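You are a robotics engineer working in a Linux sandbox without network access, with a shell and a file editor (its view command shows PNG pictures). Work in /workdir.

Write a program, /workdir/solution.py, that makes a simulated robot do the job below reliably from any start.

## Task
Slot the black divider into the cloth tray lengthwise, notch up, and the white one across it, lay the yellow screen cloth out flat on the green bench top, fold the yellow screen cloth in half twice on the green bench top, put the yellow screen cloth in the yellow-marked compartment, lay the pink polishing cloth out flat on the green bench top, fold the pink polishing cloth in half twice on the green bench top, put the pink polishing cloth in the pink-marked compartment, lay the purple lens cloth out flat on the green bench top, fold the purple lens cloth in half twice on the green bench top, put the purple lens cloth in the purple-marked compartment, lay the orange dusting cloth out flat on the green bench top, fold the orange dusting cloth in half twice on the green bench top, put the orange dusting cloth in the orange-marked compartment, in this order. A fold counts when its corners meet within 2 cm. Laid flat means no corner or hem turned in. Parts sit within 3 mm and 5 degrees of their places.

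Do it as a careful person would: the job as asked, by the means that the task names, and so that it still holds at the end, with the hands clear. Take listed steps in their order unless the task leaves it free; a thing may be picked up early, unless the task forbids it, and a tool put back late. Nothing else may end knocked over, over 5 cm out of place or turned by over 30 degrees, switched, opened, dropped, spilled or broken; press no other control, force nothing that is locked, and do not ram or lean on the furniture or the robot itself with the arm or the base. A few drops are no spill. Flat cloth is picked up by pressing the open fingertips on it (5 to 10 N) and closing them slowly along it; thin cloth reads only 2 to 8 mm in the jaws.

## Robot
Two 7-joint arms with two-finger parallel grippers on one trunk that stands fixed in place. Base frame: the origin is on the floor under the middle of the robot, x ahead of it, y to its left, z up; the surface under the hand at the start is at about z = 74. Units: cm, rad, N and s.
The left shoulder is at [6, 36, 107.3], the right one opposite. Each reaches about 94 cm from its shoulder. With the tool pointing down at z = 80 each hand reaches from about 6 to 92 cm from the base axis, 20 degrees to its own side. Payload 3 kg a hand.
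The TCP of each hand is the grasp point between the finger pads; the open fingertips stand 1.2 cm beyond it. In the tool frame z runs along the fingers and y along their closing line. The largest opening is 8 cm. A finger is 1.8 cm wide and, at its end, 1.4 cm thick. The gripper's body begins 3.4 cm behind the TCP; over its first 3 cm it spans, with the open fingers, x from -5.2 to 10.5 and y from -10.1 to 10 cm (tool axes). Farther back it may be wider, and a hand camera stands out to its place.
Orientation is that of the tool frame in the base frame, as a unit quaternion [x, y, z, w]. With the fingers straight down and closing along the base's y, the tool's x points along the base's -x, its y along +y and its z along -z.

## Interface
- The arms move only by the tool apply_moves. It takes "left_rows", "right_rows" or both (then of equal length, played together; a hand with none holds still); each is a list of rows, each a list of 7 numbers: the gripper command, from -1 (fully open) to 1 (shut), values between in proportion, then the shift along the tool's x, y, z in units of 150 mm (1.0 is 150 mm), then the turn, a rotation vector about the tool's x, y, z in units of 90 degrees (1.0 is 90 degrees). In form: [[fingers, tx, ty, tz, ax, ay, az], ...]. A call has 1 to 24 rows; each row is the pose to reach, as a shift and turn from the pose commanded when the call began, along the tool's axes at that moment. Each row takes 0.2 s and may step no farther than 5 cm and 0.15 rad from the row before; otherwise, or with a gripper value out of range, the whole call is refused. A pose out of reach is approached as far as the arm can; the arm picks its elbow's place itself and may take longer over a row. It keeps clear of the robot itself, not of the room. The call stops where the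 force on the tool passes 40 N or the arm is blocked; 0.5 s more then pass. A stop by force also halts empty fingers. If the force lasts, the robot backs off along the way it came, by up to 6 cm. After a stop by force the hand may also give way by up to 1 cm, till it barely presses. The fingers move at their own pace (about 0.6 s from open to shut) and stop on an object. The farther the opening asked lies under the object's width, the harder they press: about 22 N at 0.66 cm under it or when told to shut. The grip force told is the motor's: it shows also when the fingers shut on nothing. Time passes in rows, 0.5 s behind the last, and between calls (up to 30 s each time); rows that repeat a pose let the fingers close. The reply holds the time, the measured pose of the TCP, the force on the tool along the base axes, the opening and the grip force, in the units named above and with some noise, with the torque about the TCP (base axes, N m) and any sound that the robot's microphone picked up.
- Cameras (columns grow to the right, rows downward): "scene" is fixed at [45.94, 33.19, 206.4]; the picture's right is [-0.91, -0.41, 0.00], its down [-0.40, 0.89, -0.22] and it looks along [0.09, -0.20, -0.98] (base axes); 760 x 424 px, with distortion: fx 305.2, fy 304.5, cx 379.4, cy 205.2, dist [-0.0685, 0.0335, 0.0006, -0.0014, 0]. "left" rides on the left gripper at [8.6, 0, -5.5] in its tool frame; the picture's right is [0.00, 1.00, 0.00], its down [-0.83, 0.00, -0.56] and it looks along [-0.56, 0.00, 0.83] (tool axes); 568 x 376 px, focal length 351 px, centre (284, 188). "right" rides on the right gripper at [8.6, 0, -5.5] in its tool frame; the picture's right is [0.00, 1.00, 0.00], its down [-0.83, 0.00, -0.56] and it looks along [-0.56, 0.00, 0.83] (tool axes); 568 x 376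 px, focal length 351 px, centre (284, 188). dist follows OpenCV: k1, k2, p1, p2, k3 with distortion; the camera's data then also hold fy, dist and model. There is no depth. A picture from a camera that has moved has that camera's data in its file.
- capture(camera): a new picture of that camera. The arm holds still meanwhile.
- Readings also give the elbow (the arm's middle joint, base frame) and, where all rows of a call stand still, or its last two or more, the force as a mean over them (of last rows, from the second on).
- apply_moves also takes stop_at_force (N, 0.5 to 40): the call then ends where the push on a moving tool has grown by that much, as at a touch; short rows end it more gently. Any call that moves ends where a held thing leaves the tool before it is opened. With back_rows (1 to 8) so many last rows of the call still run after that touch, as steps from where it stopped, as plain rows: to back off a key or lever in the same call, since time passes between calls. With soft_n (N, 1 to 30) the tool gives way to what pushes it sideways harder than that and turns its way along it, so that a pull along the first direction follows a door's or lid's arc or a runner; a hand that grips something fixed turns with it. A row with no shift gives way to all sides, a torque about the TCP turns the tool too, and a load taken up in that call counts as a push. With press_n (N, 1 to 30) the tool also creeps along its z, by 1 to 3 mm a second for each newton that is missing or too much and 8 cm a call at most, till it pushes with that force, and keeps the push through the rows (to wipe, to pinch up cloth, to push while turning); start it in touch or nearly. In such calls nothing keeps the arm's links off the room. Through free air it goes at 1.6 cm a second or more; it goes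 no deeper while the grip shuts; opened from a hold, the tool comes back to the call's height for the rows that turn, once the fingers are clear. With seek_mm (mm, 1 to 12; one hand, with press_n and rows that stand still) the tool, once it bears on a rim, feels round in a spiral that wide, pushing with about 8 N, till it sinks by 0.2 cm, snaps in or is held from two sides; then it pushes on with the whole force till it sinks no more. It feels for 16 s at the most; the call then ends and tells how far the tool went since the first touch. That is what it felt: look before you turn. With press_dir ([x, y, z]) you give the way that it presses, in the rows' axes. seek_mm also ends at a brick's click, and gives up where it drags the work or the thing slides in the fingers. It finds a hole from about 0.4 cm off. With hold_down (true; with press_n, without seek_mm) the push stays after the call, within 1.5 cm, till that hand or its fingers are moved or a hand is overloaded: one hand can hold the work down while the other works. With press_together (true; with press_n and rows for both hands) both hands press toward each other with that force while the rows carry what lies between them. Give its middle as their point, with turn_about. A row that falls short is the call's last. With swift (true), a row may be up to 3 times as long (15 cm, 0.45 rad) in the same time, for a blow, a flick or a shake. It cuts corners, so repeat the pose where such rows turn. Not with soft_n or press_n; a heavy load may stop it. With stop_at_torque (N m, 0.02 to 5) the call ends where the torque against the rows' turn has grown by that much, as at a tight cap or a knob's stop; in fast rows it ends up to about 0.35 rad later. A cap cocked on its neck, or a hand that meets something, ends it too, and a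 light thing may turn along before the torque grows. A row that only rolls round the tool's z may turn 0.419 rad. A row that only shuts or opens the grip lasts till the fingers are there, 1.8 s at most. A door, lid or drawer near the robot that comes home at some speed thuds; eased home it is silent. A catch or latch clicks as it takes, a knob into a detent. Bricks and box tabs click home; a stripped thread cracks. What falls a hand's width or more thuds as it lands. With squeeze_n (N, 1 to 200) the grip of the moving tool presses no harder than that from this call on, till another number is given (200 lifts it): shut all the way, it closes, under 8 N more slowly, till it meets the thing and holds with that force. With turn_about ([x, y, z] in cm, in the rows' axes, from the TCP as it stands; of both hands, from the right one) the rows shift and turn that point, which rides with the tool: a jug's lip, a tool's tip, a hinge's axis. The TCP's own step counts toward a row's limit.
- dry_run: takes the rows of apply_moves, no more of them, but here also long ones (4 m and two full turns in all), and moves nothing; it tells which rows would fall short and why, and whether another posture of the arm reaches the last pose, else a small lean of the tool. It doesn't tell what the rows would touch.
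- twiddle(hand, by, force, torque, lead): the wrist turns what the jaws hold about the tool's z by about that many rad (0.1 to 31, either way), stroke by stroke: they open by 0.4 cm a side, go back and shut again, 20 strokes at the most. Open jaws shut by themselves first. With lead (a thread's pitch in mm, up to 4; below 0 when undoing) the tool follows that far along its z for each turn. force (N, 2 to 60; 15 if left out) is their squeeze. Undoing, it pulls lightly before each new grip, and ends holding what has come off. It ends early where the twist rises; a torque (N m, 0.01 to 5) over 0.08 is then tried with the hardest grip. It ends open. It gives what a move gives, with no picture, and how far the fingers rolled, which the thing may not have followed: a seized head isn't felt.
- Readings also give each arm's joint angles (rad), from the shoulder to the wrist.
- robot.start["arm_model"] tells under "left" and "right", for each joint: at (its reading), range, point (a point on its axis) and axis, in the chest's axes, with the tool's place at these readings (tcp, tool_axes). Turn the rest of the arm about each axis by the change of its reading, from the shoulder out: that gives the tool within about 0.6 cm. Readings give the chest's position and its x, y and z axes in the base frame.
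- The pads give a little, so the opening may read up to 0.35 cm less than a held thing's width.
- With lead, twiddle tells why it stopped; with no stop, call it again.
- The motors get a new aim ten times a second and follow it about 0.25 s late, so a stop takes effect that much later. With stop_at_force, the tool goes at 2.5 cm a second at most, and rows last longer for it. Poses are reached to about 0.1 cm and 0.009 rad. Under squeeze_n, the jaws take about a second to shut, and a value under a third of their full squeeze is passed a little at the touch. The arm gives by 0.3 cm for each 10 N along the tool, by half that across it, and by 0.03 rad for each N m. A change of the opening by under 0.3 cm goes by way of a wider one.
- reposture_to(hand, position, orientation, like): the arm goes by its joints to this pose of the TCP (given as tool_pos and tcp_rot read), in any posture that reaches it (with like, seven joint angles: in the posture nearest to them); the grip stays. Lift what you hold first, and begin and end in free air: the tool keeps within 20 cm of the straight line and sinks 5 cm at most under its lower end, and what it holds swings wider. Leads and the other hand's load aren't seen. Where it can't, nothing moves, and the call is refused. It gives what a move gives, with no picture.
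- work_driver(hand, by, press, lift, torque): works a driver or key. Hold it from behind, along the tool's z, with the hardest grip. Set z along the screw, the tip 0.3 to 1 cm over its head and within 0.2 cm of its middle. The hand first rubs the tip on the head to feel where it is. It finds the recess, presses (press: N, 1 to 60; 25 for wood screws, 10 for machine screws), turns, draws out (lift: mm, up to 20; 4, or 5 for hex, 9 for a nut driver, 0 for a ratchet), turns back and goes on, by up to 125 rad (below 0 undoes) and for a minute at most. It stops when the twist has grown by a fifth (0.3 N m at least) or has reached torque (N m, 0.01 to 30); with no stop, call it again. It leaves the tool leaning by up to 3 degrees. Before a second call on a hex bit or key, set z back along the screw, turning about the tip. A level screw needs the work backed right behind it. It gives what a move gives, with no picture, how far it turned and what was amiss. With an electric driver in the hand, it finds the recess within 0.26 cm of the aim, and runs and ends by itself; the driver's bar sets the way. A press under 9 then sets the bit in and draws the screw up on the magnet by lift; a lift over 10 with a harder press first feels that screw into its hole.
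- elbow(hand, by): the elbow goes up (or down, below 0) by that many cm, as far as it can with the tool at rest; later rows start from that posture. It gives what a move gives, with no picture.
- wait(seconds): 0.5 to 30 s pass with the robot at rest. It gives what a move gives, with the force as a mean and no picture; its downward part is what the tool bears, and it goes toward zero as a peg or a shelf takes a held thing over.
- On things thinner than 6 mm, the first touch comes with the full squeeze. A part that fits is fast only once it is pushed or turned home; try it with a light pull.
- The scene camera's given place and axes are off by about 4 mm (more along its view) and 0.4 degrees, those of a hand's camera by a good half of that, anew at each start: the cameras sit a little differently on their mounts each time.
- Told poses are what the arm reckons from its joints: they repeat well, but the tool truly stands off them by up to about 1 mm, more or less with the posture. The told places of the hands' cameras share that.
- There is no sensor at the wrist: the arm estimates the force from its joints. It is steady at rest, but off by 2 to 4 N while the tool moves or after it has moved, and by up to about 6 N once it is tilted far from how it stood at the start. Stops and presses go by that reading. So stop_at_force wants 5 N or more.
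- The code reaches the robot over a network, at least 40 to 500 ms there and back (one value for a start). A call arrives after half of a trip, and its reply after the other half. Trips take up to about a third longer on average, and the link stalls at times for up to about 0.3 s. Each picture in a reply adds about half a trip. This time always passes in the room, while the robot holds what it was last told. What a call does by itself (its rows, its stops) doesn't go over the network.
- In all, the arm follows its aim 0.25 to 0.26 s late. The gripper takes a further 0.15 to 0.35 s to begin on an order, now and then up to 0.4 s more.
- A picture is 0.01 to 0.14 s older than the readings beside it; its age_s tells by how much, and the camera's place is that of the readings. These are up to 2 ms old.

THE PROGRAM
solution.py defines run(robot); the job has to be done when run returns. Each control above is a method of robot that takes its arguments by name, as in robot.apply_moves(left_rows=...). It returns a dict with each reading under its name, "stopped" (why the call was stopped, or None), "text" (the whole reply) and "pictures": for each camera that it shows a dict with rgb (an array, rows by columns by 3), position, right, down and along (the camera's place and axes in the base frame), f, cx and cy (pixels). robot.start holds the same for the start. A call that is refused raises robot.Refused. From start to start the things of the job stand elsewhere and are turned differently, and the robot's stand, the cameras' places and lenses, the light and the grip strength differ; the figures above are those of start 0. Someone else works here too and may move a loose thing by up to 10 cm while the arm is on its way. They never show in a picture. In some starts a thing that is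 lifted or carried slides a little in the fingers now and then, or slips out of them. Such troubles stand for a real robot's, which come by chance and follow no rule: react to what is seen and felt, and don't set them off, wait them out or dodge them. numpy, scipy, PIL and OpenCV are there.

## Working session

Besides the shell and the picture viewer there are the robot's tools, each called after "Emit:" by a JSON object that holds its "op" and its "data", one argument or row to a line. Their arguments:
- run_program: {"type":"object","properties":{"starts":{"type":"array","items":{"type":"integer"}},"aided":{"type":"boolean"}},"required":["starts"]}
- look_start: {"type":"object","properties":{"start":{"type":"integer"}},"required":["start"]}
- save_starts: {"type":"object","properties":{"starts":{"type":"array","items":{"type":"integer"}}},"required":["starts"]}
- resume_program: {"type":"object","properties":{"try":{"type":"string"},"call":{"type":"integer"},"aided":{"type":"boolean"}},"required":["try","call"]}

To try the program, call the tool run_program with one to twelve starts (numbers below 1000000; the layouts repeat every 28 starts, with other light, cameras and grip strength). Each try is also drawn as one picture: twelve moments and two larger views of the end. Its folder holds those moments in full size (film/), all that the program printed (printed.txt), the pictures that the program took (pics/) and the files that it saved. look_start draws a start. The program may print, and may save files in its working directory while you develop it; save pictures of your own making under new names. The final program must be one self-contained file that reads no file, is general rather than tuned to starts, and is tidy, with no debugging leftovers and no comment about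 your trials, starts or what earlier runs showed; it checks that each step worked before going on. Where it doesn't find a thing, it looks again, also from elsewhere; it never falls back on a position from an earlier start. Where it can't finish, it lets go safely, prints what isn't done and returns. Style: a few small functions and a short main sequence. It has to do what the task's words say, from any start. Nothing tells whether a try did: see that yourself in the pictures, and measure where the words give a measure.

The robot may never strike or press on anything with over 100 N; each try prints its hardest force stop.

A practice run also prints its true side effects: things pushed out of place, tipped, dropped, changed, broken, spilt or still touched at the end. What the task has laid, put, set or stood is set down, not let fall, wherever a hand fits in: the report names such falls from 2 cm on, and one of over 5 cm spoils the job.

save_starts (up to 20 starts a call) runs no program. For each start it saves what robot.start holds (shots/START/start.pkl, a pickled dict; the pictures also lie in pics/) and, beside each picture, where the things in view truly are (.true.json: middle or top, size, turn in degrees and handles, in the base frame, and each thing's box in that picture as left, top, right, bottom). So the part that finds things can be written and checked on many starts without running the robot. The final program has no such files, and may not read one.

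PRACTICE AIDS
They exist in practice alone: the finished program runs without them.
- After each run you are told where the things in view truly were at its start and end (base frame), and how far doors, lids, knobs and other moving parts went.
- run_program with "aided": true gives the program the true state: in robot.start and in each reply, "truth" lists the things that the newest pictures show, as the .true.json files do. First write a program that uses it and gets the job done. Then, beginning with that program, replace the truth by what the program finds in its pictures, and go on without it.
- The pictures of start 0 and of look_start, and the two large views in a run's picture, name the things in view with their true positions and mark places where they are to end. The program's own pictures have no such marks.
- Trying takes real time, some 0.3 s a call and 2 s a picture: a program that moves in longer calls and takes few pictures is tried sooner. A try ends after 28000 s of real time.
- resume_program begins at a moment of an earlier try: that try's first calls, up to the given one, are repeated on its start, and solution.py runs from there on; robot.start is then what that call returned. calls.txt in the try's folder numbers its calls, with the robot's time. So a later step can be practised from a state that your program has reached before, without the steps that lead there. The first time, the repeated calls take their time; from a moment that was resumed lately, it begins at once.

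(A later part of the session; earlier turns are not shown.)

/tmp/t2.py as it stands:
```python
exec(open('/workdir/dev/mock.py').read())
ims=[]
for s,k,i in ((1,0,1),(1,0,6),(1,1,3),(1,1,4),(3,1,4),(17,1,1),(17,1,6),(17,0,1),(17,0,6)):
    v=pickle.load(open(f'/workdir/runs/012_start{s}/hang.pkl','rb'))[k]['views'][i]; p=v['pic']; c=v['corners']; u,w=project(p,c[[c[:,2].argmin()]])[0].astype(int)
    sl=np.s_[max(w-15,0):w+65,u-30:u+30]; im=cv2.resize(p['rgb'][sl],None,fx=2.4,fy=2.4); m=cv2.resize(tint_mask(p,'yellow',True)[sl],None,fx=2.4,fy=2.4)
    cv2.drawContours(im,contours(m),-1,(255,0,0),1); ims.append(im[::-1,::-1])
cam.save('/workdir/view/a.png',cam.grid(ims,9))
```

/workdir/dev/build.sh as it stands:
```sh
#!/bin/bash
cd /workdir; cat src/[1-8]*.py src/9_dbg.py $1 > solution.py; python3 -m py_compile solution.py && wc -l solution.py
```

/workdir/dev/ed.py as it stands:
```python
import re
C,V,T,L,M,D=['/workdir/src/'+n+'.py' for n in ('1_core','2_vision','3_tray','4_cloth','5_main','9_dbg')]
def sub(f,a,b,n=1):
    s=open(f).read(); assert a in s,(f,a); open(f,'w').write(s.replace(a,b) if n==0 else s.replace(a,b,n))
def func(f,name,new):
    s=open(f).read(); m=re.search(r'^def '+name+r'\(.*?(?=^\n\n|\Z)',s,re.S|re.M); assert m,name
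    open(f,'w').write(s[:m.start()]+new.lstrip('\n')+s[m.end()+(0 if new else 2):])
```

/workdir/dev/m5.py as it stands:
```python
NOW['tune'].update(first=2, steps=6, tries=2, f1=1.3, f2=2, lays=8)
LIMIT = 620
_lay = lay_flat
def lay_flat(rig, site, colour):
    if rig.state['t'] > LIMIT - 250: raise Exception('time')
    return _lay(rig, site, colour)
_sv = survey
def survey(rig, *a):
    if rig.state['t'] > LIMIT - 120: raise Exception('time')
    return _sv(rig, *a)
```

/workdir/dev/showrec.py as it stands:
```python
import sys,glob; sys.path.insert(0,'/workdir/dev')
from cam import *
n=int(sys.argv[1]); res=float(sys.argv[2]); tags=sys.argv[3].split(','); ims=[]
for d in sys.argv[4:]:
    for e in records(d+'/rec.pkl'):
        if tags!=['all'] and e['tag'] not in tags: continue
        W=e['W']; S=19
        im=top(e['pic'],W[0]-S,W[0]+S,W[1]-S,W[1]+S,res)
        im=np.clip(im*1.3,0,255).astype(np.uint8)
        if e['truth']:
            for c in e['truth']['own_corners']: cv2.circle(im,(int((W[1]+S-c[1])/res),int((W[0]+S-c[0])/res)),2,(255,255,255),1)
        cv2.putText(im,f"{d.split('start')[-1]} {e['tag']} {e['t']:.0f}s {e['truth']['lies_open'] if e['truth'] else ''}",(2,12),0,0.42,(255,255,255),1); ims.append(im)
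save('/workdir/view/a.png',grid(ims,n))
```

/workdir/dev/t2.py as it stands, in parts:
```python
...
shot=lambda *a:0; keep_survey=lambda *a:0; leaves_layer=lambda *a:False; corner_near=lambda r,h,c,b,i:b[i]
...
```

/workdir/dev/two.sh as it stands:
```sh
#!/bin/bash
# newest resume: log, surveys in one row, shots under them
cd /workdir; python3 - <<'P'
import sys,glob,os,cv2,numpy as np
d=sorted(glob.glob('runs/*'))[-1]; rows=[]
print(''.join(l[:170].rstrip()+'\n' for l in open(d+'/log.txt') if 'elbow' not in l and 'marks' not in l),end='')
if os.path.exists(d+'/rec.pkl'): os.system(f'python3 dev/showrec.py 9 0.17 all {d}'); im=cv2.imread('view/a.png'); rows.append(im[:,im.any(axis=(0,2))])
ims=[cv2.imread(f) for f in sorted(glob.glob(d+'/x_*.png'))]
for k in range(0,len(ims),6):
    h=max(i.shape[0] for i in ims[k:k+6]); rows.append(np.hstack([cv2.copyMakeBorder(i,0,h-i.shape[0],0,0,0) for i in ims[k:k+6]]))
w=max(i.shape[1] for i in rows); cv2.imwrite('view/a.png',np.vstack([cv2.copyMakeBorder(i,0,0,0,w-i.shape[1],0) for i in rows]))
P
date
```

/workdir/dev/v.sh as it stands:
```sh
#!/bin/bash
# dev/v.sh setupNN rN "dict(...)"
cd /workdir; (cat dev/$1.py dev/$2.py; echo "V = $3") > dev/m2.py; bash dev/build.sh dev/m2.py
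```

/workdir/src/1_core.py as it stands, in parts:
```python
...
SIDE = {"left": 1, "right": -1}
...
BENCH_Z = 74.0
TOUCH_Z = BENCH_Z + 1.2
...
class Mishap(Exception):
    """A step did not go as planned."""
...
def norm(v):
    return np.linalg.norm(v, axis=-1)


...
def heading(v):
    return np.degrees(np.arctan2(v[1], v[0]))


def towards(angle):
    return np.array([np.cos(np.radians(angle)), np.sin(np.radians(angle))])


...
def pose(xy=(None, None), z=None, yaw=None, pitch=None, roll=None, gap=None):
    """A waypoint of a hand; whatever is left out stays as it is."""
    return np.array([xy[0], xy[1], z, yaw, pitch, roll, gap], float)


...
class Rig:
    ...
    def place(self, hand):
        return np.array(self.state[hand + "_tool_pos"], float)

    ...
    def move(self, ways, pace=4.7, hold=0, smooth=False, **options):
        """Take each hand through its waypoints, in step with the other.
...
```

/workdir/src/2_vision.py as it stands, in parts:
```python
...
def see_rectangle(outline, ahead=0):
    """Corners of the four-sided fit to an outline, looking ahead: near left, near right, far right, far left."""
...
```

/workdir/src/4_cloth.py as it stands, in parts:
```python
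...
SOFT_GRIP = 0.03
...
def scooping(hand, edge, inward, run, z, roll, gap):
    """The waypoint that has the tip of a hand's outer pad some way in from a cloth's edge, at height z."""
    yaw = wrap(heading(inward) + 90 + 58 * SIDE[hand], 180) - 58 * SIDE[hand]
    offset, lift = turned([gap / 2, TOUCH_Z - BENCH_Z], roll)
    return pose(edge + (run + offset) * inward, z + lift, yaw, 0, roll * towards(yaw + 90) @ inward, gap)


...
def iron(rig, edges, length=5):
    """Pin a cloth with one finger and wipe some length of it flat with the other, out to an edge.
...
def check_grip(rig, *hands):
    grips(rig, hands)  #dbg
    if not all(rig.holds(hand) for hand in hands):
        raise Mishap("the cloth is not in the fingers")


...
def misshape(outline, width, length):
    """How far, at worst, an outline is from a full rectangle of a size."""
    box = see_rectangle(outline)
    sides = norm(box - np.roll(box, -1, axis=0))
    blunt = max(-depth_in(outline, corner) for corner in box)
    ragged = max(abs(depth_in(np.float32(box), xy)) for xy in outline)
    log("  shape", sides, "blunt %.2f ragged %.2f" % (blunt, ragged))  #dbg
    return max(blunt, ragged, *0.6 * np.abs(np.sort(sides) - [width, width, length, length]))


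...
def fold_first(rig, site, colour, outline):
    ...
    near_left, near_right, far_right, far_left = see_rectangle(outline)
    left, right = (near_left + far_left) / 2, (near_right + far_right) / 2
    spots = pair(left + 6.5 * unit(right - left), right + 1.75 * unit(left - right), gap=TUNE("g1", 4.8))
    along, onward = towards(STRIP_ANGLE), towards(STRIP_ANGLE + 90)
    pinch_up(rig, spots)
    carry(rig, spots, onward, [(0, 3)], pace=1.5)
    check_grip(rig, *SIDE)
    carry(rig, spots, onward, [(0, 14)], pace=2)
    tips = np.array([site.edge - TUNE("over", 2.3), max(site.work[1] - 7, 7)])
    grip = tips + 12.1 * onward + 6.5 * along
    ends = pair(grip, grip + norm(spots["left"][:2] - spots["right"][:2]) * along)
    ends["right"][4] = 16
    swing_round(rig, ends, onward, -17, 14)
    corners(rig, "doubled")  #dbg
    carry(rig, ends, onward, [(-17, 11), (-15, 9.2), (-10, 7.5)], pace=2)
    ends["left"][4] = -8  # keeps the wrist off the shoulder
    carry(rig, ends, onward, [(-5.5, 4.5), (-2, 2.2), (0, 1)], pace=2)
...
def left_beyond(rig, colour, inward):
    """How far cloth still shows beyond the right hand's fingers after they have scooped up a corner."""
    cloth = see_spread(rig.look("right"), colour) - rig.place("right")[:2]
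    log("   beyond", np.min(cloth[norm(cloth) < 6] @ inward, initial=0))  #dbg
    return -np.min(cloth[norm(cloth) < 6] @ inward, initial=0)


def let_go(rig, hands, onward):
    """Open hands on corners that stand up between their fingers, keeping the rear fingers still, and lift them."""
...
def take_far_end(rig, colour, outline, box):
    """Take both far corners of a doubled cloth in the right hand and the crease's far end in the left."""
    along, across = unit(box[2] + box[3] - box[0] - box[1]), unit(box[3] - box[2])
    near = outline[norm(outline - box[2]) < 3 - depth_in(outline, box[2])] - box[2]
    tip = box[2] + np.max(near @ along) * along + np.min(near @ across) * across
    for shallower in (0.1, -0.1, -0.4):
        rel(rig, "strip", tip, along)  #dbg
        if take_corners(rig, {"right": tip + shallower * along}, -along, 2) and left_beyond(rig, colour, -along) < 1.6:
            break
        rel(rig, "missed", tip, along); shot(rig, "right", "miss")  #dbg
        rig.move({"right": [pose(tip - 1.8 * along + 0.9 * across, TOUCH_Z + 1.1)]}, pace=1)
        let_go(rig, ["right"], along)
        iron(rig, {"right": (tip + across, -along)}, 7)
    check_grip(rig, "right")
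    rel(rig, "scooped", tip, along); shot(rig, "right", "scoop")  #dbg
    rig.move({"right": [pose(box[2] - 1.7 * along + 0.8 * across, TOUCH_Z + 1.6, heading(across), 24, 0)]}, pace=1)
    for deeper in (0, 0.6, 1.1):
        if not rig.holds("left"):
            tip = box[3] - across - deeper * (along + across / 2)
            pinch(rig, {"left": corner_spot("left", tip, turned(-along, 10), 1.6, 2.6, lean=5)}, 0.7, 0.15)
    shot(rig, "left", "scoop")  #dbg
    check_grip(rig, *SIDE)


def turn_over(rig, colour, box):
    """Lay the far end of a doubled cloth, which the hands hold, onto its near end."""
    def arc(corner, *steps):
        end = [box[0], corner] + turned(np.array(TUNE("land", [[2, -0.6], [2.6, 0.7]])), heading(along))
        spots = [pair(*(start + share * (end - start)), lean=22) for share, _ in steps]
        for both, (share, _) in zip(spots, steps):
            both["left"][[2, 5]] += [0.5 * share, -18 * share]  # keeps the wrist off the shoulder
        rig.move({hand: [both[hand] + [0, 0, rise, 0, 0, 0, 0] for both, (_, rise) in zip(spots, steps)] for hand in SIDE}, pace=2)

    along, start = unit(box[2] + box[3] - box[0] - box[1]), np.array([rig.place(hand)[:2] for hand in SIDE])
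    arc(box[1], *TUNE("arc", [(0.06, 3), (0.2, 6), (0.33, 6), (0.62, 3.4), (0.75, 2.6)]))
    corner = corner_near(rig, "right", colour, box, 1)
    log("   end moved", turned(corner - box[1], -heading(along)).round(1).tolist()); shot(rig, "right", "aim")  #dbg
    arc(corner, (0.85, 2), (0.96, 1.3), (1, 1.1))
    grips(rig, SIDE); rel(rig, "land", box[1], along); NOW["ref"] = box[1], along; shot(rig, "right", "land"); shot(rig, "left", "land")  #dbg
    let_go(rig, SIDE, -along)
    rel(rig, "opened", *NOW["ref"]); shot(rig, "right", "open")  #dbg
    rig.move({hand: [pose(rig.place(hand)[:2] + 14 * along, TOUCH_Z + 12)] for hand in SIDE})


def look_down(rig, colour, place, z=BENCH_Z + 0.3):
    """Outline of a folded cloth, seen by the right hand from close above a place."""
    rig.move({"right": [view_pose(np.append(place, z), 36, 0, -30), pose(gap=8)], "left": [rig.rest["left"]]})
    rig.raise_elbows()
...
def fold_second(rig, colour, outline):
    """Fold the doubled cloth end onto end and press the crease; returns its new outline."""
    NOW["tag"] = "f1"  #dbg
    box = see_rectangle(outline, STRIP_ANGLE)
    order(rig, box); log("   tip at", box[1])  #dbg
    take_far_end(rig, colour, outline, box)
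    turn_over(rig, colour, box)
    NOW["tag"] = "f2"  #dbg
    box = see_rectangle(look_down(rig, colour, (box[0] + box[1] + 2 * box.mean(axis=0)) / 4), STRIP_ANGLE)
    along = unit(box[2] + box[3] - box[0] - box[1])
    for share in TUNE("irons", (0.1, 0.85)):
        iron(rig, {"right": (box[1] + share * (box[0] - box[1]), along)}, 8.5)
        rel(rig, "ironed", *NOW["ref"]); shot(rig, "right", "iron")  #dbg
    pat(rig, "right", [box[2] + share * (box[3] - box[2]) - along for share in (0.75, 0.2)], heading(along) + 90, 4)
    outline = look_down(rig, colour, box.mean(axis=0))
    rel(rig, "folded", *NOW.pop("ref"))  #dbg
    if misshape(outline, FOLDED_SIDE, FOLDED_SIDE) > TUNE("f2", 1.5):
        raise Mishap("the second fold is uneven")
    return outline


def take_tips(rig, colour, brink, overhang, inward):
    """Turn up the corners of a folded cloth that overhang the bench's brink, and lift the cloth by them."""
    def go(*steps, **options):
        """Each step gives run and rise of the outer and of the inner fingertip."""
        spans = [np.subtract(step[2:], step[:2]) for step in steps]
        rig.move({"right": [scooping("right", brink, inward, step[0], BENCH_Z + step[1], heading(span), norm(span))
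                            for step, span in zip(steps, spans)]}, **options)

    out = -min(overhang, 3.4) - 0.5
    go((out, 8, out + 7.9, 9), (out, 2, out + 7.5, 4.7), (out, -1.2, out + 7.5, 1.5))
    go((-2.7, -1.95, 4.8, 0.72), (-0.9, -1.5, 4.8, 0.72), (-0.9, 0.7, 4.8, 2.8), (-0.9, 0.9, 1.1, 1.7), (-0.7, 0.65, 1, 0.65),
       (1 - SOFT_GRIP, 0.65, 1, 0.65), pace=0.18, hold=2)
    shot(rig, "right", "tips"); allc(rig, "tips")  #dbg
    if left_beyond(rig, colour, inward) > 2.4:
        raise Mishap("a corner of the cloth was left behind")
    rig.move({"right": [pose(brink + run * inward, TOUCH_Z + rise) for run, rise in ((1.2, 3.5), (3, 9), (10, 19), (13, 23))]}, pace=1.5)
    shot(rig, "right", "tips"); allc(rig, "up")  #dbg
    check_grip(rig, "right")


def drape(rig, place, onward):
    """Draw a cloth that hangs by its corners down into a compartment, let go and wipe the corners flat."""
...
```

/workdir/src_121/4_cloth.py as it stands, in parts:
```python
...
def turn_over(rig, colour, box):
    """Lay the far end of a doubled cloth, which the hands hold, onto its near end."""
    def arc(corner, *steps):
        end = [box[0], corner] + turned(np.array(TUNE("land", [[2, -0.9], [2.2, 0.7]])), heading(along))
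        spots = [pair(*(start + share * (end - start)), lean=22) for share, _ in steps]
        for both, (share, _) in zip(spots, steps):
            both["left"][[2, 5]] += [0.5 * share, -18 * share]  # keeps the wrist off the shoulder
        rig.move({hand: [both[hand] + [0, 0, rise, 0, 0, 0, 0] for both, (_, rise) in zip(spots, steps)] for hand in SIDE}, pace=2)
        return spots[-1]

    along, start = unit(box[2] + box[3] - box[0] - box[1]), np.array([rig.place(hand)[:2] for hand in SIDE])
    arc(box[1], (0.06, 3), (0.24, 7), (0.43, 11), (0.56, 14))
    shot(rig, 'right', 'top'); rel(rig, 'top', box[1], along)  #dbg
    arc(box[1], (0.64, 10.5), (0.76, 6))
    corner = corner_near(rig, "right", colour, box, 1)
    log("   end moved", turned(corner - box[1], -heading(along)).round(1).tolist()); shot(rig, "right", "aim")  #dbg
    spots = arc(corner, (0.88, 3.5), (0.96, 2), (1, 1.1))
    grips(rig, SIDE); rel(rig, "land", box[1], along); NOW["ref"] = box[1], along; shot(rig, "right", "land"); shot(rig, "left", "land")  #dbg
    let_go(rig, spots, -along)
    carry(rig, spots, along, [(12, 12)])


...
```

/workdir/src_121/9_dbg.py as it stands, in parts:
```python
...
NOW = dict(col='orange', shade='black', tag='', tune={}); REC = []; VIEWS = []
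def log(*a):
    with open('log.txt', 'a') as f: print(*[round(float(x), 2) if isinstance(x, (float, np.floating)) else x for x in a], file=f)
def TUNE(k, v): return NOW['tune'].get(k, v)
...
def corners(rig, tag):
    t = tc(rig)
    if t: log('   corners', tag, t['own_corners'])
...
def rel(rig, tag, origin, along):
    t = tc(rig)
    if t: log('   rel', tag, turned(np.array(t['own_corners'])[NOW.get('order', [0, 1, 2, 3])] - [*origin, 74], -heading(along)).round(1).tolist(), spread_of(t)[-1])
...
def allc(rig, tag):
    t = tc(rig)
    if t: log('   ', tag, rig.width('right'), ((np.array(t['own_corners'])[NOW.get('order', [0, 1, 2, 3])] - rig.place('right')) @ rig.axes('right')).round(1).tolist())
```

```bash
cd /workdir && sed -n '/^def take_corners/,/^def iron/p;/^def fold_first/,/^def take_tips/p' src_108/4_cloth.py | grep -v "#dbg" | cut -c1-190 | awk '/^def (take_corners|fold_first|let_go|fold_second|turn_over|take_far_end|corner_near)/{p=1} /^def /&&!/^def (take_corners|fold_first|let_go|fold_second|turn_over|take_far_end|corner_near)/{p=0} p'; for d in runs/106* runs/107* runs/108* runs/109* runs/110*; do grep -hE "rel (strip|scooped|land|opened|wiped|let go|folded)" $d/log.txt | cut -c1-120 | head -6 | sed "s/^/${d#*start}/"; done | head -70
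```

```text
def take_corners(rig, tips, inward, layers=1):
    """Scoop up corners of a far hem, each with the hand of its side; tells whether all are held."""
    roll, drag = TUNE("roll", 1.75) * layers, TUNE("drag", 1.4) * (layers - 1)  # the drag brings the hems of two layers level
    steps = [(-1.1, -0.1, roll, 3.6), (-0.3, -0.1, roll, 2.8)]
    steps += [(drag + run, *rest) for run, *rest in (
        (-0.3, -0.1, roll, 2.8), (0.4, -0.1, 1.25 * roll, 2.1), (0.85, 0.2 + layers * CLOTH_THICKNESS, -8, 1.7),
        (1.3, 0.8, -2, 1.7), (2.3, 0.8, 0, 1.2), (3.5, 1.2, 0, SOFT_GRIP))]
    for deeper in (0, 0.6):
        hems = {hand: tip + TUNE("inset", 0.9) * turned(inward, 90 * SIDE[hand]) + deeper * inward
                for hand, tip in tips.items() if not rig.holds(hand)}
        if hems:
            scoop(rig, hems, inward, steps)
    return all(rig.holds(hand) for hand in tips)


def fold_first(rig, site, colour, outline):
    """Lift the flat cloth by the middles of two hems and draw it down doubled; returns its new outline."""
    near_left, near_right, far_right, far_left = see_rectangle(outline)
    left, right = (near_left + far_left) / 2, (near_right + far_right) / 2
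    spots = pair(left + 1.75 * unit(right - left), right + 1.75 * unit(left - right), gap=TUNE("g1", 4.8))
    onward = towards(STRIP_ANGLE + 90)
    pinch(rig, spots)
    carry(rig, spots, onward, [(0, 3)], pace=1.5)
    check_grip(rig, *SIDE)
    carry(rig, spots, onward, [(0, 14)], pace=2)
    ends = abreast(site.work + 3 * onward, CLOTH_SIDE - 3.3, STRIP_ANGLE + 90)
    swing_round(rig, ends, onward, -17, 14)
    carry(rig, ends, onward, [(-17, 11), (-15, 9.2), (-10, 7.5), (-5.5, 4.5), (-2, 2.2), (0, 1)], pace=2)
    wipe = [(2.5, 1.3), (3.3, 1), (4, 0.5), (4.1, 0.35), (4.1, 0.35), (4.1, 1.3), (4.1, 5)]
    carry(rig, ends, onward, [(gap / 2 - 0.5, 1, gap) for gap in (1, 2, 3, 4, 4)] + wipe, pace=1.2)
    outline = survey(rig, site, colour, site.work)
    if misshape(outline, CLOTH_SIDE / 2, CLOTH_SIDE) > TUNE("f1", 1.1):
        raise Mishap("the first fold is uneven")
    return outline


def corner_near(rig, hand, colour, tip, inward):
    """Where a hand's camera now sees a corner that lies on the bench."""
    picture = rig.look(hand)
    cloth = on_level(picture, np.argwhere(cv2.morphologyEx(tint_mask(picture, colour), cv2.MORPH_OPEN, square(5)))[:, ::-1], BENCH_Z + 0.3)
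    cloth = cloth[norm(cloth - tip) < 5]
    if not len(cloth):
        raise Mishap("the cloth has slid away")
    return cloth[np.argmin(cloth @ inward)]


def turn_over(rig, colour, box):
    """Lift the far end of a doubled cloth by both corners and lay it onto the near end."""
    def arc(corners, *steps):
        end = corners + turned(np.array(TUNE("land", [[2.3, -0.9], [0.9, 0.9]])), heading(along))
        spots = [(pair(*(start + share * (end - start)), lean=22), rise) for share, rise in steps]
        rig.move({hand: [both[hand] + [0, 0, rise, 0, 0, 0, 0] for both, rise in spots] for hand in SIDE}, pace=2)
        return spots[-1][0]

    along, across = unit(box[2] + box[3] - box[0] - box[1]), unit(box[3] - box[2])
    if take_corners(rig, {"right": box[2]}, -along, 2):
        rig.move({"right": [pose(box[2] - 1.7 * along + 0.8 * across, TOUCH_Z + 1.6, heading(across), 24, 0)]}, pace=1)
        pinch(rig, {"left": corner_spot("left", box[3] - 0.7 * across, turned(-along, 10), 1.6, 2.6, lean=5)}, 0.7, 0.12)
    check_grip(rig, *SIDE)
    start = np.array([rig.place(hand)[:2] for hand in SIDE])
    arc(box[:2], (0.03, 2), (0.12, 5), (0.3, 7.5), (0.55, 8), (0.75, 6))
    ends = np.array([corner_near(rig, hand, colour, *corner_of(box, index)) for index, hand in enumerate(SIDE)])
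    spots = arc(ends, (0.95, 2.3), (1, 1.1))
    carry(rig, spots, -along, [(gap / 2 - 0.5, 1.1, gap) for gap in range(1, 6)] + [(2.5, 1.1), (6, 1.1), (6, 6)], pace=1.2)


def fold_second(rig, site, colour, outline):
    """Fold the doubled cloth end onto end and press the crease; returns its new outline."""
    box = see_rectangle(outline, STRIP_ANGLE)
    rig.move({"left": [rig.rest["left"]]})
    turn_up(rig, box)
    turn_over(rig, colour, box)
    place = (box[0] + box[1] + 2 * box.mean(axis=0)) / 4
    outline = survey(rig, site, colour, place)
    box = see_rectangle(outline, STRIP_ANGLE)
    along = unit(box[2] + box[3] - box[0] - box[1])
    rig.move({"left": [rig.rest["left"]]})
    for share in (0.25, 0.75):
        z = pat(rig, "right", box[2] + share * (box[3] - box[2]) - 1 * along, heading(along))
    outline = survey(rig, site, colour, box.mean(axis=0))
    if misshape(outline, FOLDED_SIDE, FOLDED_SIDE) > TUNE("f2", 1.5):
        raise Mishap("the second fold is uneven")
    return outline


32   rel strip [[-1.1, -0.3, 0.1], [-0.9, -0.2, 0.5], [-24.9, 1.6, 1.4], [-24.6, 1.5, 1.4]] 24.1
32   rel scooped [[-4.9, 0.2, 2.3], [-5.6, -0.5, 0.8], [-24.9, 1.6, 1.4], [-24.6, 1.5, 1.4]] 20.1
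32   rel land [[2.8, 1.6, 2.1], [2.0, 1.7, 0.5], [0.6, 1.0, 0.5], [0.7, 0.5, 0.2]] 3.0
32   rel strip [[-1.2, -0.3, 0.1], [-0.9, -0.1, 0.5], [-25.0, 0.5, 1.6], [-24.4, 0.6, 1.6]] 24.1
32   rel scooped [[-4.9, 0.6, 1.7], [-5.8, -0.8, 0.3], [-25.0, 0.5, 1.6], [-24.5, 0.5, 1.6]] 20.1
32   rel land [[2.3, 1.4, 1.5], [1.6, -0.3, 0.3], [0.4, -0.2, 0.2], [0.5, -0.2, 0.1]] 2.8
124   rel strip [[-0.4, -0.1, 0.3], [-0.7, 0.2, 1.8], [-24.6, 0.8, 1.8], [-24.3, 1.0, 0.1]] 24.2
124   rel scooped [[-4.9, 1.0, 1.7], [-4.9, -0.4, 2.6], [-24.6, 0.7, 1.8], [-24.3, 1.0, 0.1]] 19.8
127   rel strip [[-0.9, -0.4, 0.5], [-1.3, -0.4, 1.1], [-25.6, 0.3, 1.2], [-25.4, 0.4, 0.1]] 24.7
127   rel scooped [[-1.5, -0.3, 0.6], [-4.8, -0.0, 1.5], [-25.6, 0.3, 1.2], [-25.4, 0.4, 0.1]] 24.2
128   rel strip [[-0.7, -0.5, 0.1], [-1.1, -0.5, 0.2], [-24.9, 0.6, 0.7], [-24.4, 0.3, 0.1]] 24.3
128   rel scooped [[-4.8, 0.2, 0.6], [-4.9, -0.8, 2.4], [-24.9, 0.6, 0.7], [-24.4, 0.3, 0.1]] 20.2
128   rel land [[1.7, 1.0, 0.6], [1.5, -0.4, 1.7], [-0.4, 0.8, 0.3], [0.2, 0.6, 0.1]] 2.6
129   rel strip [[-0.9, -0.5, 0.1], [-1.3, -0.5, 0.3], [-25.2, -0.3, 0.3], [-24.5, 2.0, 0.3]] 24.3
129   rel scooped [[-4.7, 0.1, 0.4], [-4.9, -0.5, 1.8], [-25.2, -0.3, 0.2], [-24.5, 2.0, 0.3]] 20.5
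129   rel land [[2.3, 1.3, 0.3], [2.0, 0.4, 1.3], [1.2, -0.4, 0.3], [1.5, 0.6, 0.0]] 2.0
130   rel strip [[0.3, 0.1, 0.1], [-2.1, 0.7, 1.4], [-25.8, 5.3, 1.0], [-24.5, 0.8, 0.1]] 26.6
130   rel scooped [[-4.2, 0.3, 0.9], [-5.0, 1.1, 0.9], [-25.7, 5.1, 1.1], [-24.5, 0.8, 0.1]] 22.1
145   rel strip [[-1.3, -0.5, 0.1], [-1.2, -0.3, 0.2], [-24.6, 0.7, 1.0], [-24.8, 0.5, 0.6]] 23.6
145   rel scooped [[-4.9, 0.8, 2.5], [-5.0, 0.3, 2.5], [-24.7, 0.7, 1.0], [-24.8, 0.5, 0.6]] 20.0
145   rel land [[1.9, 0.5, 2.2], [1.7, 0.1, 2.1], [1.0, 0.1, 0.5], [0.9, 0.2, 0.2]] 2.3
148   rel strip [[-0.4, 0.1, 0.1], [-0.3, 0.0, 0.3], [-24.5, -0.0, 1.9], [-24.7, 1.3, 1.2]] 24.5
148   rel scooped [[-4.8, 0.6, 2.4], [-4.8, 0.2, 2.4], [-24.5, -0.0, 1.9], [-24.7, 1.3, 1.2]] 19.9
148   rel land [[0.6, 1.4, 2.0], [0.5, 1.0, 1.9], [0.4, -0.2, 0.6], [0.4, 0.8, 0.2]] 2.1
151   rel strip [[-1.4, -0.6, 0.1], [-1.4, -0.4, 0.8], [-24.9, 0.7, 1.1], [-24.4, -0.4, 1.1]] 23.6
151   rel scooped [[-4.9, 0.4, 2.5], [-4.9, -0.1, 2.8], [-24.9, 0.7, 1.1], [-24.4, -0.4, 1.1]] 20.1
151   rel land [[1.8, -0.1, 2.3], [1.8, -0.7, 2.4], [0.5, 0.3, 0.5], [0.7, -0.5, 0.1]] 2.6
32   rel strip [[-0.6, 0.1, 0.1], [-0.1, 0.0, 0.4], [-25.3, 0.2, 0.9], [-25.8, 0.8, 0.1]] 25.7
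32   rel scooped [[-4.8, 0.5, 2.4], [-4.9, 0.1, 2.6], [-25.2, 0.3, 0.9], [-25.8, 0.8, 0.1]] 21.2
32   rel land [[2.0, 0.5, 2.3], [1.9, 0.2, 2.4], [0.9, 0.2, 0.2], [0.5, 0.5, 0.1]] 2.7
32   rel folded [[1.5, -0.1, 0.9], [0.0, 0.2, 0.6], [1.0, -0.2, 0.1], [0.6, 0.1, 0.1]] 1.5
32   rel let go [[6.6, 1.0, 2.0], [6.8, -0.2, 1.9], [6.5, 0.6, 1.1], [6.3, 0.3, 0.5]] 1.7
132   rel strip [[0.2, -0.0, 0.4], [0.1, -0.0, 0.6], [-24.9, 0.0, 0.9], [-25.0, 0.4, 0.8]] 25.2
132   rel scooped [[-4.6, 0.3, 1.6], [-4.7, 0.3, 2.2], [-24.9, 0.0, 1.0], [-25.0, 0.4, 0.8]] 20.4
132   rel land [[1.3, 0.7, 1.4], [1.3, 0.6, 1.9], [0.1, 0.1, 0.2], [0.1, 0.4, 0.1]] 2.2
132   rel folded [[1.5, 1.4, 0.8], [0.4, 0.7, 0.1], [2.9, -0.5, 0.3], [3.0, -0.2, 0.1]] 2.8
135   rel strip [[0.2, -0.0, 0.1], [-0.1, -0.1, 0.4], [-25.2, 0.1, 0.9], [-25.1, 0.3, 0.1]] 25.4
135   rel strip [[-0.3, 0.2, 0.6], [1.2, 0.3, 1.4], [-23.5, -2.1, 0.3], [-25.0, 0.3, 0.2]] 26.1
135   rel strip [[-0.1, 0.2, 0.4], [-1.5, 0.6, 0.3], [-23.5, -2.3, 0.4], [-25.0, 0.3, 0.2]] 24.9
136   rel strip [[-0.7, 0.0, 0.1], [-0.1, -0.0, 0.2], [-25.0, -0.2, 0.4], [-25.9, 0.1, 0.1]] 25.8
136   rel scooped [[-4.5, 0.4, 2.2], [-4.6, 0.2, 2.8], [-25.0, -0.2, 0.4], [-25.9, 0.1, 0.1]] 21.5
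136   rel land [[1.6, 0.7, 2.1], [1.5, 0.2, 2.5], [1.3, -0.3, 0.3], [0.6, -0.2, 0.1]] 2.6
136   rel folded [[2.2, 0.1, 0.8], [0.3, 0.7, 0.6], [3.2, -0.5, 0.2], [2.4, -0.3, 0.1]] 3.2
138   rel strip [[-0.1, 0.3, 0.1], [-0.2, 0.0, 0.3], [-25.3, -0.1, 0.4], [-25.5, 0.1, 0.1]] 25.4
138   rel scooped [[-4.5, 0.6, 2.0], [-4.5, 0.3, 2.3], [-25.3, -0.1, 0.4], [-25.5, 0.1, 0.1]] 21.1
138   rel land [[1.5, 0.8, 2.0], [1.4, 0.4, 2.3], [0.4, -0.1, 0.8], [0.0, -0.0, 0.1]] 2.6
138   rel folded [[1.2, 0.2, 1.0], [-0.0, 0.2, 0.7], [0.7, -0.3, 0.2], [0.4, -0.2, 0.1]] 1.2
139   rel strip [[0.1, 0.4, 0.1], [0.1, 0.3, 0.3], [-25.2, 0.4, 0.2], [-25.2, 0.8, 0.1]] 25.3
139   rel scooped [[-4.5, 0.8, 1.7], [-4.6, 0.5, 2.4], [-25.2, 0.5, 0.3], [-25.2, 0.8, 0.1]] 20.8
139   rel land [[2.1, 1.3, 1.9], [1.9, 0.8, 2.5], [0.8, 0.7, 1.0], [0.4, 0.9, 0.2]] 2.8
139   rel folded [[1.3, 0.8, 0.7], [0.3, 0.6, 0.6], [0.6, 0.6, 0.2], [0.5, 0.9, 0.1]] 1.0
140   rel strip [[0.1, 0.6, 0.1], [-0.5, -0.0, 0.2], [-25.6, -0.0, 0.2], [-25.2, 0.3, 0.1]] 25.7
140   rel scooped [[-4.5, 1.0, 1.8], [-4.5, 0.3, 2.6], [-25.5, -0.1, 0.2], [-25.2, 0.3, 0.1]] 21.1
140   rel land [[2.6, 1.3, 1.8], [2.5, 0.3, 2.2], [1.0, 0.5, 0.6], [0.9, 0.7, 0.1]] 2.6
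140   rel folded [[1.6, 0.4, 0.7], [0.0, 0.4, 0.3], [1.5, -0.1, 0.2], [1.3, 0.3, 0.1]] 1.6
```

```bash
cd /workdir && cat > /tmp/e.py <<'P'
exec(open('/workdir/dev/ed.py').read())
sub(L,'''    near_left, near_right, far_right, far_left = see_rectangle(outline)
    left, right = (near_left + far_left) / 2, (near_right + far_right) / 2
''','''    box = see_rectangle(outline)
    log("   skew", norm(box[0] - box[2]) - norm(box[1] - box[3]))  #dbg
    if norm(box[0] - box[2]) < norm(box[1] - box[3]) + TUNE("skew", 0):  # a skew cloth folds truer along one line than the other
        box = np.roll(box, -1, axis=0)
    left, right = (box[0] + box[3]) / 2, (box[1] + box[2]) / 2
''')
sub(L,'TUNE("over", 2.3)','TUNE("over", 1.9)')
sub(L,"[[2, -0.6], [2.6, 0.7]]","[[2.1, -0.6], [1.3, 1]]")
sub(L,"[(0.06, 3), (0.2, 6), (0.33, 6), (0.62, 3.4), (0.75, 2.6)]","[(0.05, 2), (0.16, 5), (0.33, 7.5), (0.55, 8), (0.75, 6)]")
sub(L,"arc(corner, (0.85, 2), (0.96, 1.3), (1, 1.1))","arc(corner, (0.88, 3.5), (0.96, 2), (1, 1.1))")
func(L,'take_tips','''
def take_tips(rig, colour, brink, overhang, inward):
    """Brush up the corners of a folded cloth that overhang the bench's brink, and lift the cloth by them."""
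    def go(*steps, **options):
        """Each step gives run and rise of the outer fingertip, roll, opening and how far the pad has turned to face the corners."""
        rig.move({"right": [scooping("right", brink + run * inward, towards(share * heading(inward)), 0, BENCH_Z + rise, roll, gap)
                            for run, rise, roll, gap, share in steps]}, **options)

    out = -min(overhang, 3.4) - 0.5
    go((out, 8, 7, 7.9, 0), (out, 2, 20, 7.9, 0), (out, -1.2, 20, 7.9, 0))
    go((out + 0.5, -1.95, 20, 7.9, 0), (min(out + 1.5, -1), -1.95, 20, 7.9, 0), (-0.4, 0.15, 20, 7.9, 0), pace=0.18)
    shot(rig, "right", "tips"); rel(rig, "brushed", brink, inward)  #dbg
    go(*TUNE("close", [(0.4, 0.5, 17, 5, 0.3), (0.9, 0.8, 14, 2.5, 1), (1.1, 0.8, 10, SOFT_GRIP, 1)]), pace=0.18, hold=2)
    shot(rig, "right", "tips"); allc(rig, "tips")  #dbg
    if left_beyond(rig, colour, inward) > 2.4:
        raise Mishap("a corner of the cloth was left behind")
    rig.move({"right": [pose(brink + run * inward, TOUCH_Z + rise, roll=0) for run, rise in ((1.4, 3.5), (3, 9), (10, 19), (13, 23))]},
             pace=1.5)
    shot(rig, "right", "tips"); allc(rig, "up")  #dbg
    check_grip(rig, "right")
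''')
P
python3 /tmp/e.py; bash dev/build.sh; cat dev/t2.py | head -40; python3 dev/t2.py 2>&1 | grep -v tight | tail; bash dev/v.sh setup32 r16 "dict(iron=0,f1=2,f2=3,to='orange',skew=5)"
```

```text
1422 solution.py
exec(open('/workdir/dev/mock.py').read())
def box(x0,x1,y0,y1):
    c=np.array([[x0,y0],[x1,y0],[x1,y1],[x0,y1],[x0,y0]]); return np.float32(np.vstack([np.linspace(c[i],c[i+1],100) for i in range(4)]))
def rb(c,l,w,a): return np.float32(c+turned(box(0,l,0,w),a))
shot=lambda *a:0; keep_survey=lambda *a:0; leaves_layer=lambda *a:False; corner_near=lambda r,h,c,b,i:b[i]
for off in (-10,0,10):
  for col in ('purple',) if off else COLOURS:
    print('off',off,col); rig=Rig(Mock()); tray=np.array([45,-31.+off]); marks=dict(zip(COLOURS,tray+np.array([[-8.7,8.2],[8.7,8.2],[-8.7,-8.2],[8.7,-8.2]])))
    site=Site(marks); site.edge=23; rig.rest['left'][1]+=site.work[1]; see_marks=lambda p: marks
    W=site.work; T=np.array([20,max(W[1]-7,7)]); O=[rb(T,25,12.8,STRIP_ANGLE)]+[rb(T,12.8,12.8,STRIP_ANGLE)]*3+[rb(marks[col]-6.4,12.8,12.8,0)]
    see_cloth=lambda p,c,*a: O.pop(0) if len(O)>1 else O[0]
    rig.move({"left": [view_pose(np.append(W, BENCH_Z), 45, -90, -28)],"right": [pose(site.work - [5, 34], BENCH_Z + 22, 45, 0, 0)]}); rig.raise_elbows()
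    o=fold_first(rig,site,col,rb(W-12.5,25,25,0)); o=fold_second(rig,col,o); stow(rig,site,col,o); print(rig.state['t'])
off 0 yellow
187.6
off 0 pink
187.6
off 0 purple
190.6
off 0 orange
187.6
off 10 purple
187.6
1444 solution.py
```

Emit:
{"op": "resume_program", "data": {
  "try": "081_start32",
  "call": 128,
  "aided": true
}}

```text
start 32: the program ran to its end; ended at 495 s after 93 calls; force stops 0; side effects: none; picture: runs/123_start32/film.png
truly, at the start (base frame, cm): black divider middle [68.6, 5.7, 76.5], turned -80.0 degrees; white divider middle [73.8, 6.6, 76.5], turned -80.0 degrees; yellow screen cloth middle [35.2, 27.4, 75.7], its own corners [[38.9, 26.5, 74.1], [34.3, 35.1, 74.1], [31.3, 21.8, 74.6], [36.6, 16.1, 74.2]], 22% lying open; green bench top top [63.0, 2.5, 74.0], turned 90.0 degrees; yellow-marked compartment top [36.3, -22.8, 74.4], turned -90.0 degrees; pink polishing cloth middle [37.8, 51.6, 75.8], its own corners [[39.9, 44.9, 74.1], [32.3, 53.0, 74.1], [33.4, 63.5, 74.1], [42.4, 48.2, 74.2]], 38% lying open; pink-marked compartment top [53.7, -22.8, 74.4], turned -90.0 degrees; purple lens cloth middle [59.2, 52.7, 75.5], its own corners [[61.9, 57.5, 74.1], [56.0, 63.1, 74.1], [49.4, 58.6, 75.8], [58.7, 49.1, 74.1]], 38% lying open; purple-marked compartment top [36.3, -39.2, 74.4], turned -90.0 degrees; orange dusting cloth middle [64.5, 19.1, 77.4], its own corners [[62.5, 12.9, 74.9], [57.1, 19.4, 74.1], [61.9, 18.4, 78.7], [74.6, 16.9, 77.0]], 23% lying open; orange-marked compartment top [53.7, -39.2, 74.4], turned -90.0 degrees; divider stand middle [71.2, 6.1, 75.0], turned -80.0 degrees; cloth tray middle [45.0, -31.0, 76.0], turned -90.0 degrees
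truly, at the end (base frame, cm): black divider middle [68.6, 5.7, 76.5], turned -80.0 degrees; white divider middle [73.8, 6.6, 76.5], turned -80.0 degrees; yellow screen cloth middle [54.0, -38.2, 74.8], its own corners [[60.8, -32.5, 74.5], [58.1, -32.1, 74.7], [58.2, -32.6, 74.5], [60.4, -32.1, 74.6]], 28% lying open; green bench top top [63.0, 2.5, 74.0], turned 90.0 degrees; yellow-marked compartment top [36.3, -22.8, 74.4], turned -90.0 degrees; pink polishing cloth middle [37.8, 51.6, 75.8], its own corners [[39.9, 44.9, 74.1], [32.3, 53.0, 74.1], [33.4, 63.5, 74.1], [42.4, 48.2, 74.2]], 38% lying open; pink-marked compartment top [53.7, -22.8, 74.4], turned -90.0 degrees; purple lens cloth middle [59.2, 52.7, 75.5], its own corners [[61.9, 57.5, 74.1], [56.0, 63.1, 74.1], [49.4, 58.6, 75.8], [58.7, 49.1, 74.1]], 38% lying open; purple-marked compartment top [36.3, -39.2, 74.4], turned -90.0 degrees; orange dusting cloth middle [84.3, 33.4, 76.1], its own corners [[79.6, 31.6, 74.1], [77.7, 32.6, 74.1], [78.4, 37.2, 74.2], [85.6, 31.7, 74.1]], 25% lying open; orange-marked compartment top [53.7, -39.2, 74.4], turned -90.0 degrees; cloth tray middle [45.0, -31.0, 76.0], turned -90.0 degrees; black test plug middle [68.4, -67.7, 74.5], turned -90.0 degrees; black lead middle [56.9, -71.7, 74.3]; divider stand middle [71.2, 6.1, 75.0], turned -80.0 degrees
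```

```bash
cd /workdir && bash dev/two.sh
```

```text
   skew 0.77
   !! 304.5 20.6 19.0 ['left : row 11 (row 11: the arm would meet the other arm; short by 0.8 cm and 0.052 rad)']
   !! 306.3 19.9 17.4 ['left : row 1 (row 1: the arm would meet the other arm; short by 0.9 cm and 0.052 rad)']
   !! 311.5 7.0 4.0 ['left : row 7 (row 7: the arm would meet the other arm; short by 3.2 cm and 0.0 rad)']
   pinch 329.5 0 [75.41, 75.36] [(1.9, 0.21), (3.1, 0.23)]
   grips 0.21 28.3 [ 6.8 -9.8  3.7] 0.23 28.3 [  2.1 -10.1   3.2]
   !! 332.4 3.3 1.9 ['left : row 5 (row 5: the arm would meet the other arm; short by 1.5 cm and 0.0 rad)']
   !! 333.2 2.9 0.9 ['left : row 1 (row 1: the arm would meet the other arm; short by 1.2 cm and 0.0 rad)']
   !! 334.2 2.7 0.5 ['left : row 1 (row 1: the arm would meet the other arm; short by 1.3 cm and 0.0 rad)']
   !! 334.9 2.7 0.2 ['left : row 1 (row 1: the arm would meet the other arm; short by 1.4 cm and 0.0 rad)']
   !! 335.7 2.5 0.1 ['left : row 1 (row 1: the arm would meet the other arm; short by 1.2 cm and 0.0 rad)']
   grips 0.21 27.5 [ 6.2 -0.8 11.8] 0.23 28.2 [ 3.9 -0.  11.4]
   corners doubled [[40.4, -7.6, 77.5], [20.3, 1.5, 77.0], [20.3, 3.7, 76.6], [41.6, -4.8, 77.2]]
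 survey yellow f1 t 359.9 area 312 (0.52, 74.9) [ 0.7  0.8 24.6 24.8 25.2 25.4]
  shape [12.66 25.36 12.52 24.3 ] blunt 0.27 ragged 0.24
   tip at [20.6   8.55]
   rel strip [[-0.3, 0.5, 0.1], [-0.1, -0.1, 0.7], [-24.8, 0.3, 0.1], [-25.4, 0.3, -0.2]] 25.4
   scoop 374.0 {'right': (74.01, 0.29)}
   grips 0.29 21.3 [ 0.3 -0.   0.2]
   beyond -0.32
   grips 0.29 21.3 [ 0.3 -0.   0.2]
   rel scooped [[-4.5, 0.5, 2.3], [-4.5, 0.3, 3.0], [-24.8, 0.3, 0.1], [-25.4, 0.3, -0.2]] 21.2
   pinch 384.8 0 [75.46] [(2.3, 0.55)]
   grips 0.55 6.4 [-10.4  -1.   -0. ] 0.26 20.3 [ 0.3 -0.1  0.1]
   end moved [1.5, -0.3]
   grips 0.49 5.3 [-10.2   1.6   4.6] 0.26 20.7 [ 0.3 -0.1  0.2]
   rel land [[2.9, 0.7, 2.1], [2.9, 0.1, 2.6], [2.1, 0.1, 0.3], [1.5, -0.2, 0.1]] 2.9
   rel opened [[1.0, 0.2, 0.6], [-0.0, 0.1, -0.5], [2.0, -0.1, 0.3], [1.5, -0.2, 0.1]] 2.2
 survey yellow f2 t 402.5 area 165 (0.28, 77.0) [0.5 0.8 1.1 1.5 1.7 2.2]
   iron 414.4 {'right': (74.45, [1.1, 0.5, 3.7])} None
   rel ironed [[-0.0, 0.5, 0.2], [-0.3, 0.3, -0.7], [2.0, -0.1, 0.3], [1.5, -0.2, 0.1]] 2.5
   iron 427.2 {'right': (74.27, [0.5, 0.6, 2.6])} None
   rel ironed [[-0.6, 0.4, -0.2], [-0.6, 0.3, -1.1], [2.0, -0.1, 0.3], [1.5, -0.2, 0.1]] 3.0
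   pat [0.1, -0.9, 7.0]
   pat [-2.0, 0.7, 7.2]
 survey yellow f2 t 441.1 area 169 (0.29, 75.4) [0.5 0.9 2.4 2.6 2.7 2.9]
   rel folded [[-0.6, 0.4, -0.3], [-0.5, 0.2, -1.2], [2.0, -0.1, 0.3], [1.7, -0.3, 0.1]] 2.9
  shape [12.95 13.06 12.86 13.33] blunt 0.59 ragged 0.47
 survey yellow f2 t 447.8 area 168 (0.29, 75.4) [0.5 0.9 2.4 2.6 2.7 2.9]
   rel pushed [[0.4, 0.4, -0.3], [0.4, 0.1, -1.2], [1.9, -1.9, 0.3], [1.5, -1.8, 0.1]] 2.9
   overhang 3.63
   rel brushed [[-1.2, 0.3, 4.7], [0.3, 0.7, 0.7], [-1.7, -1.7, 0.6], [-2.0, -1.6, 0.5]] 4.7
    tips 0.44 [[-1.1, 0.4, -3.4], [-1.2, 0.1, 0.3], [1.7, 0.3, -1.9], [1.6, 1.3, -0.5]]
   beyond -1.49
    up 0.42 [[-1.1, 0.4, -3.4], [-1.2, 0.1, 0.3], [1.8, 0.3, -1.9], [2.1, 0.3, -0.9]]
   grips 0.42 18.2 [-1.2  0.1  0.3]
   rel drape [[5.0, -0.4, 6.1], [4.2, -1.3, 2.5], [4.2, 1.4, 4.6], [4.3, 1.9, 3.6]] 3.8
   rel let go [[9.7, 0.3, 0.6], [9.7, -0.3, 0.5], [8.1, 1.9, 0.7], [7.8, 1.5, 0.5]] 2.7
 survey yellow in t 494.5 area 162 (0.28, 76.0) [0.5 0.6 2.3 2.3 2.6 2.7]
   rel stowed [[9.7, 0.3, 0.6], [9.7, -0.3, 0.5], [8.1, 1.9, 0.7], [7.8, 1.5, 0.5]] 2.7
  shape [12.5  13.09 12.42 13.06] blunt 0.62 ragged 0.45
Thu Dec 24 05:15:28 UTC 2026
```

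View /workdir/view/a.png

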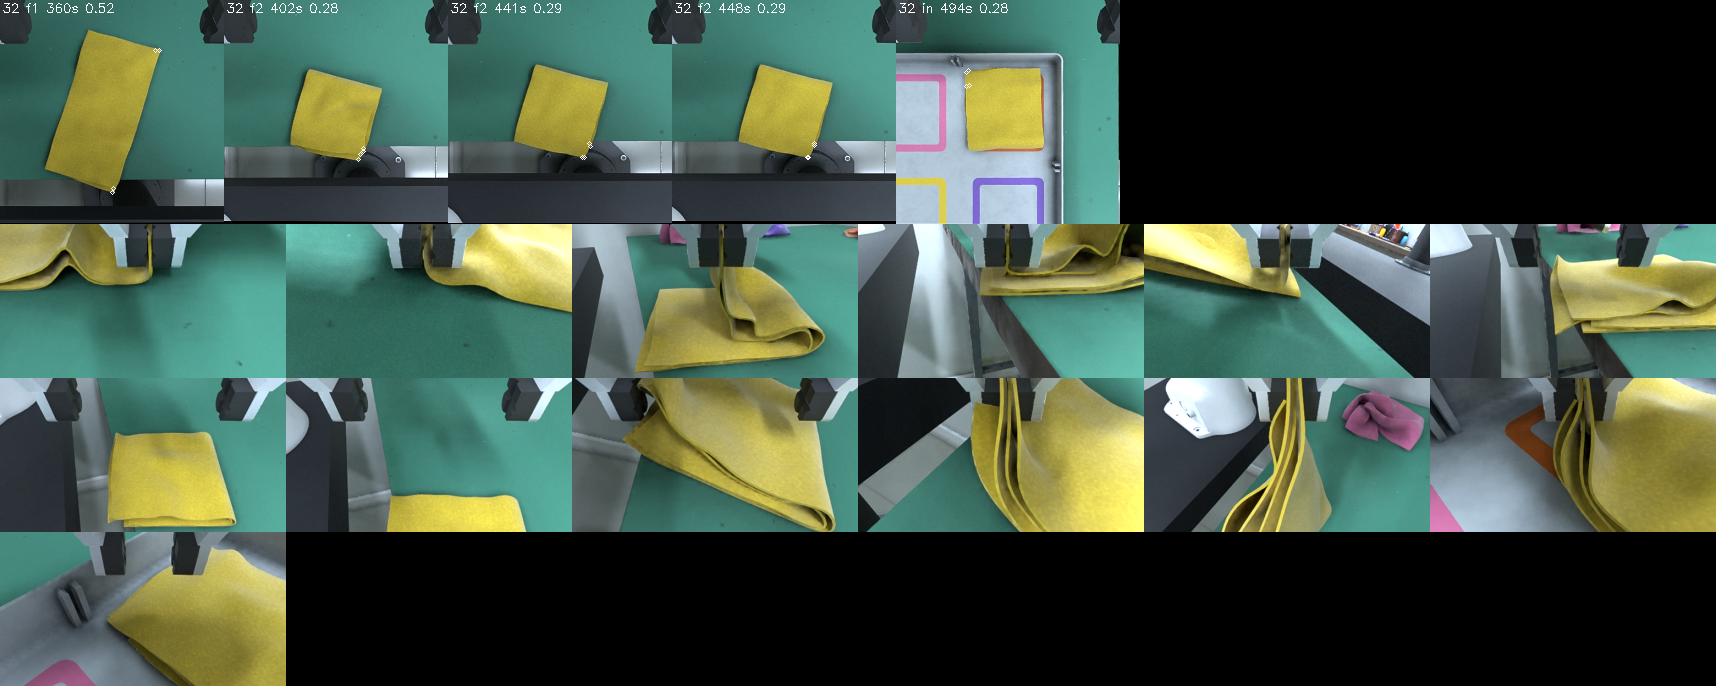

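```bash
cd /workdir && cat > /tmp/e.py <<'P'
exec(open('/workdir/dev/ed.py').read())
sub(L,'''    if norm(box[0] - box[2]) < norm(box[1] - box[3]) + TUNE("skew", 0):  # a skew cloth folds truer along one line than the other
        box = np.roll(box, -1, axis=0)
''','')
sub(L,"[[2.1, -0.6], [1.3, 1]]","[[2.1, -0.6], [1.7, 1]]")
sub(L,"[(0.05, 2), (0.16, 5), (0.33, 7.5), (0.55, 8), (0.75, 6)]","[(0.08, 2), (0.22, 5), (0.37, 7.5), (0.55, 7.5), (0.72, 5.5)]")
sub(L,"arc(corner, (0.88, 3.5), (0.96, 2), (1, 1.1))","arc(corner, (0.84, 3), (0.93, 1.4), (1, 0.9))")
sub(L,"[(0.4, 0.5, 17, 5, 0.3), (0.9, 0.8, 14, 2.5, 1), (1.1, 0.8, 10, SOFT_GRIP, 1)]","[(0.3, 0.55, 17, 5, 0.3), (0.6, 1.1, 14, 2.5, 1), (0.7, 1.2, 10, SOFT_GRIP, 1)]")
sub(L,'''    rig.move({hand: [pose(rig.place(hand)[:2] + 14 * along, TOUCH_Z + 12)] for hand in SIDE})
''','''    rig.move({hand: [pose(rig.place(hand)[:2] + 14 * along, TOUCH_Z + 12)] for hand in SIDE})
    rig.move({"left": [rig.rest["left"]]})
    for grip in ends[::-1]:
        iron(rig, {"right": (grip - 2 * along, along)}, 4)
        rel(rig, "ironed", *NOW["ref"])  #dbg
''')
sub(L,'''    let_go(rig, SIDE, -along)
''','''    ends = [rig.place(hand)[:2] for hand in SIDE]
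    let_go(rig, SIDE, -along)
''')
sub(L,'''    for share in TUNE("irons", (0.1, 0.85)):
        iron(rig, {"right": (box[1] + share * (box[0] - box[1]), along)}, 8.5)
        rel(rig, "ironed", *NOW["ref"]); shot(rig, "right", "iron")  #dbg
''','')
sub(L,'''    for deeper in (0, 0.6, 1.1):
''','''    rel(rig, "back", tip, along)  #dbg
    for deeper in (0, 0.6, 1.1):
''')
sub(L,'''    shot(rig, "left", "scoop")  #dbg
''','''    rel(rig, "pinched", tip, along)  #dbg
''')
sub(L,'; shot(rig, "left", "land")','')
P
python3 /tmp/e.py; bash dev/build.sh; python3 dev/t2.py 2>&1 | grep -v tight | tail -4; bash dev/build.sh dev/m5.py
```

```text
1423 solution.py
off 0 orange
186.6
off 10 purple
180.6
1433 solution.py
```

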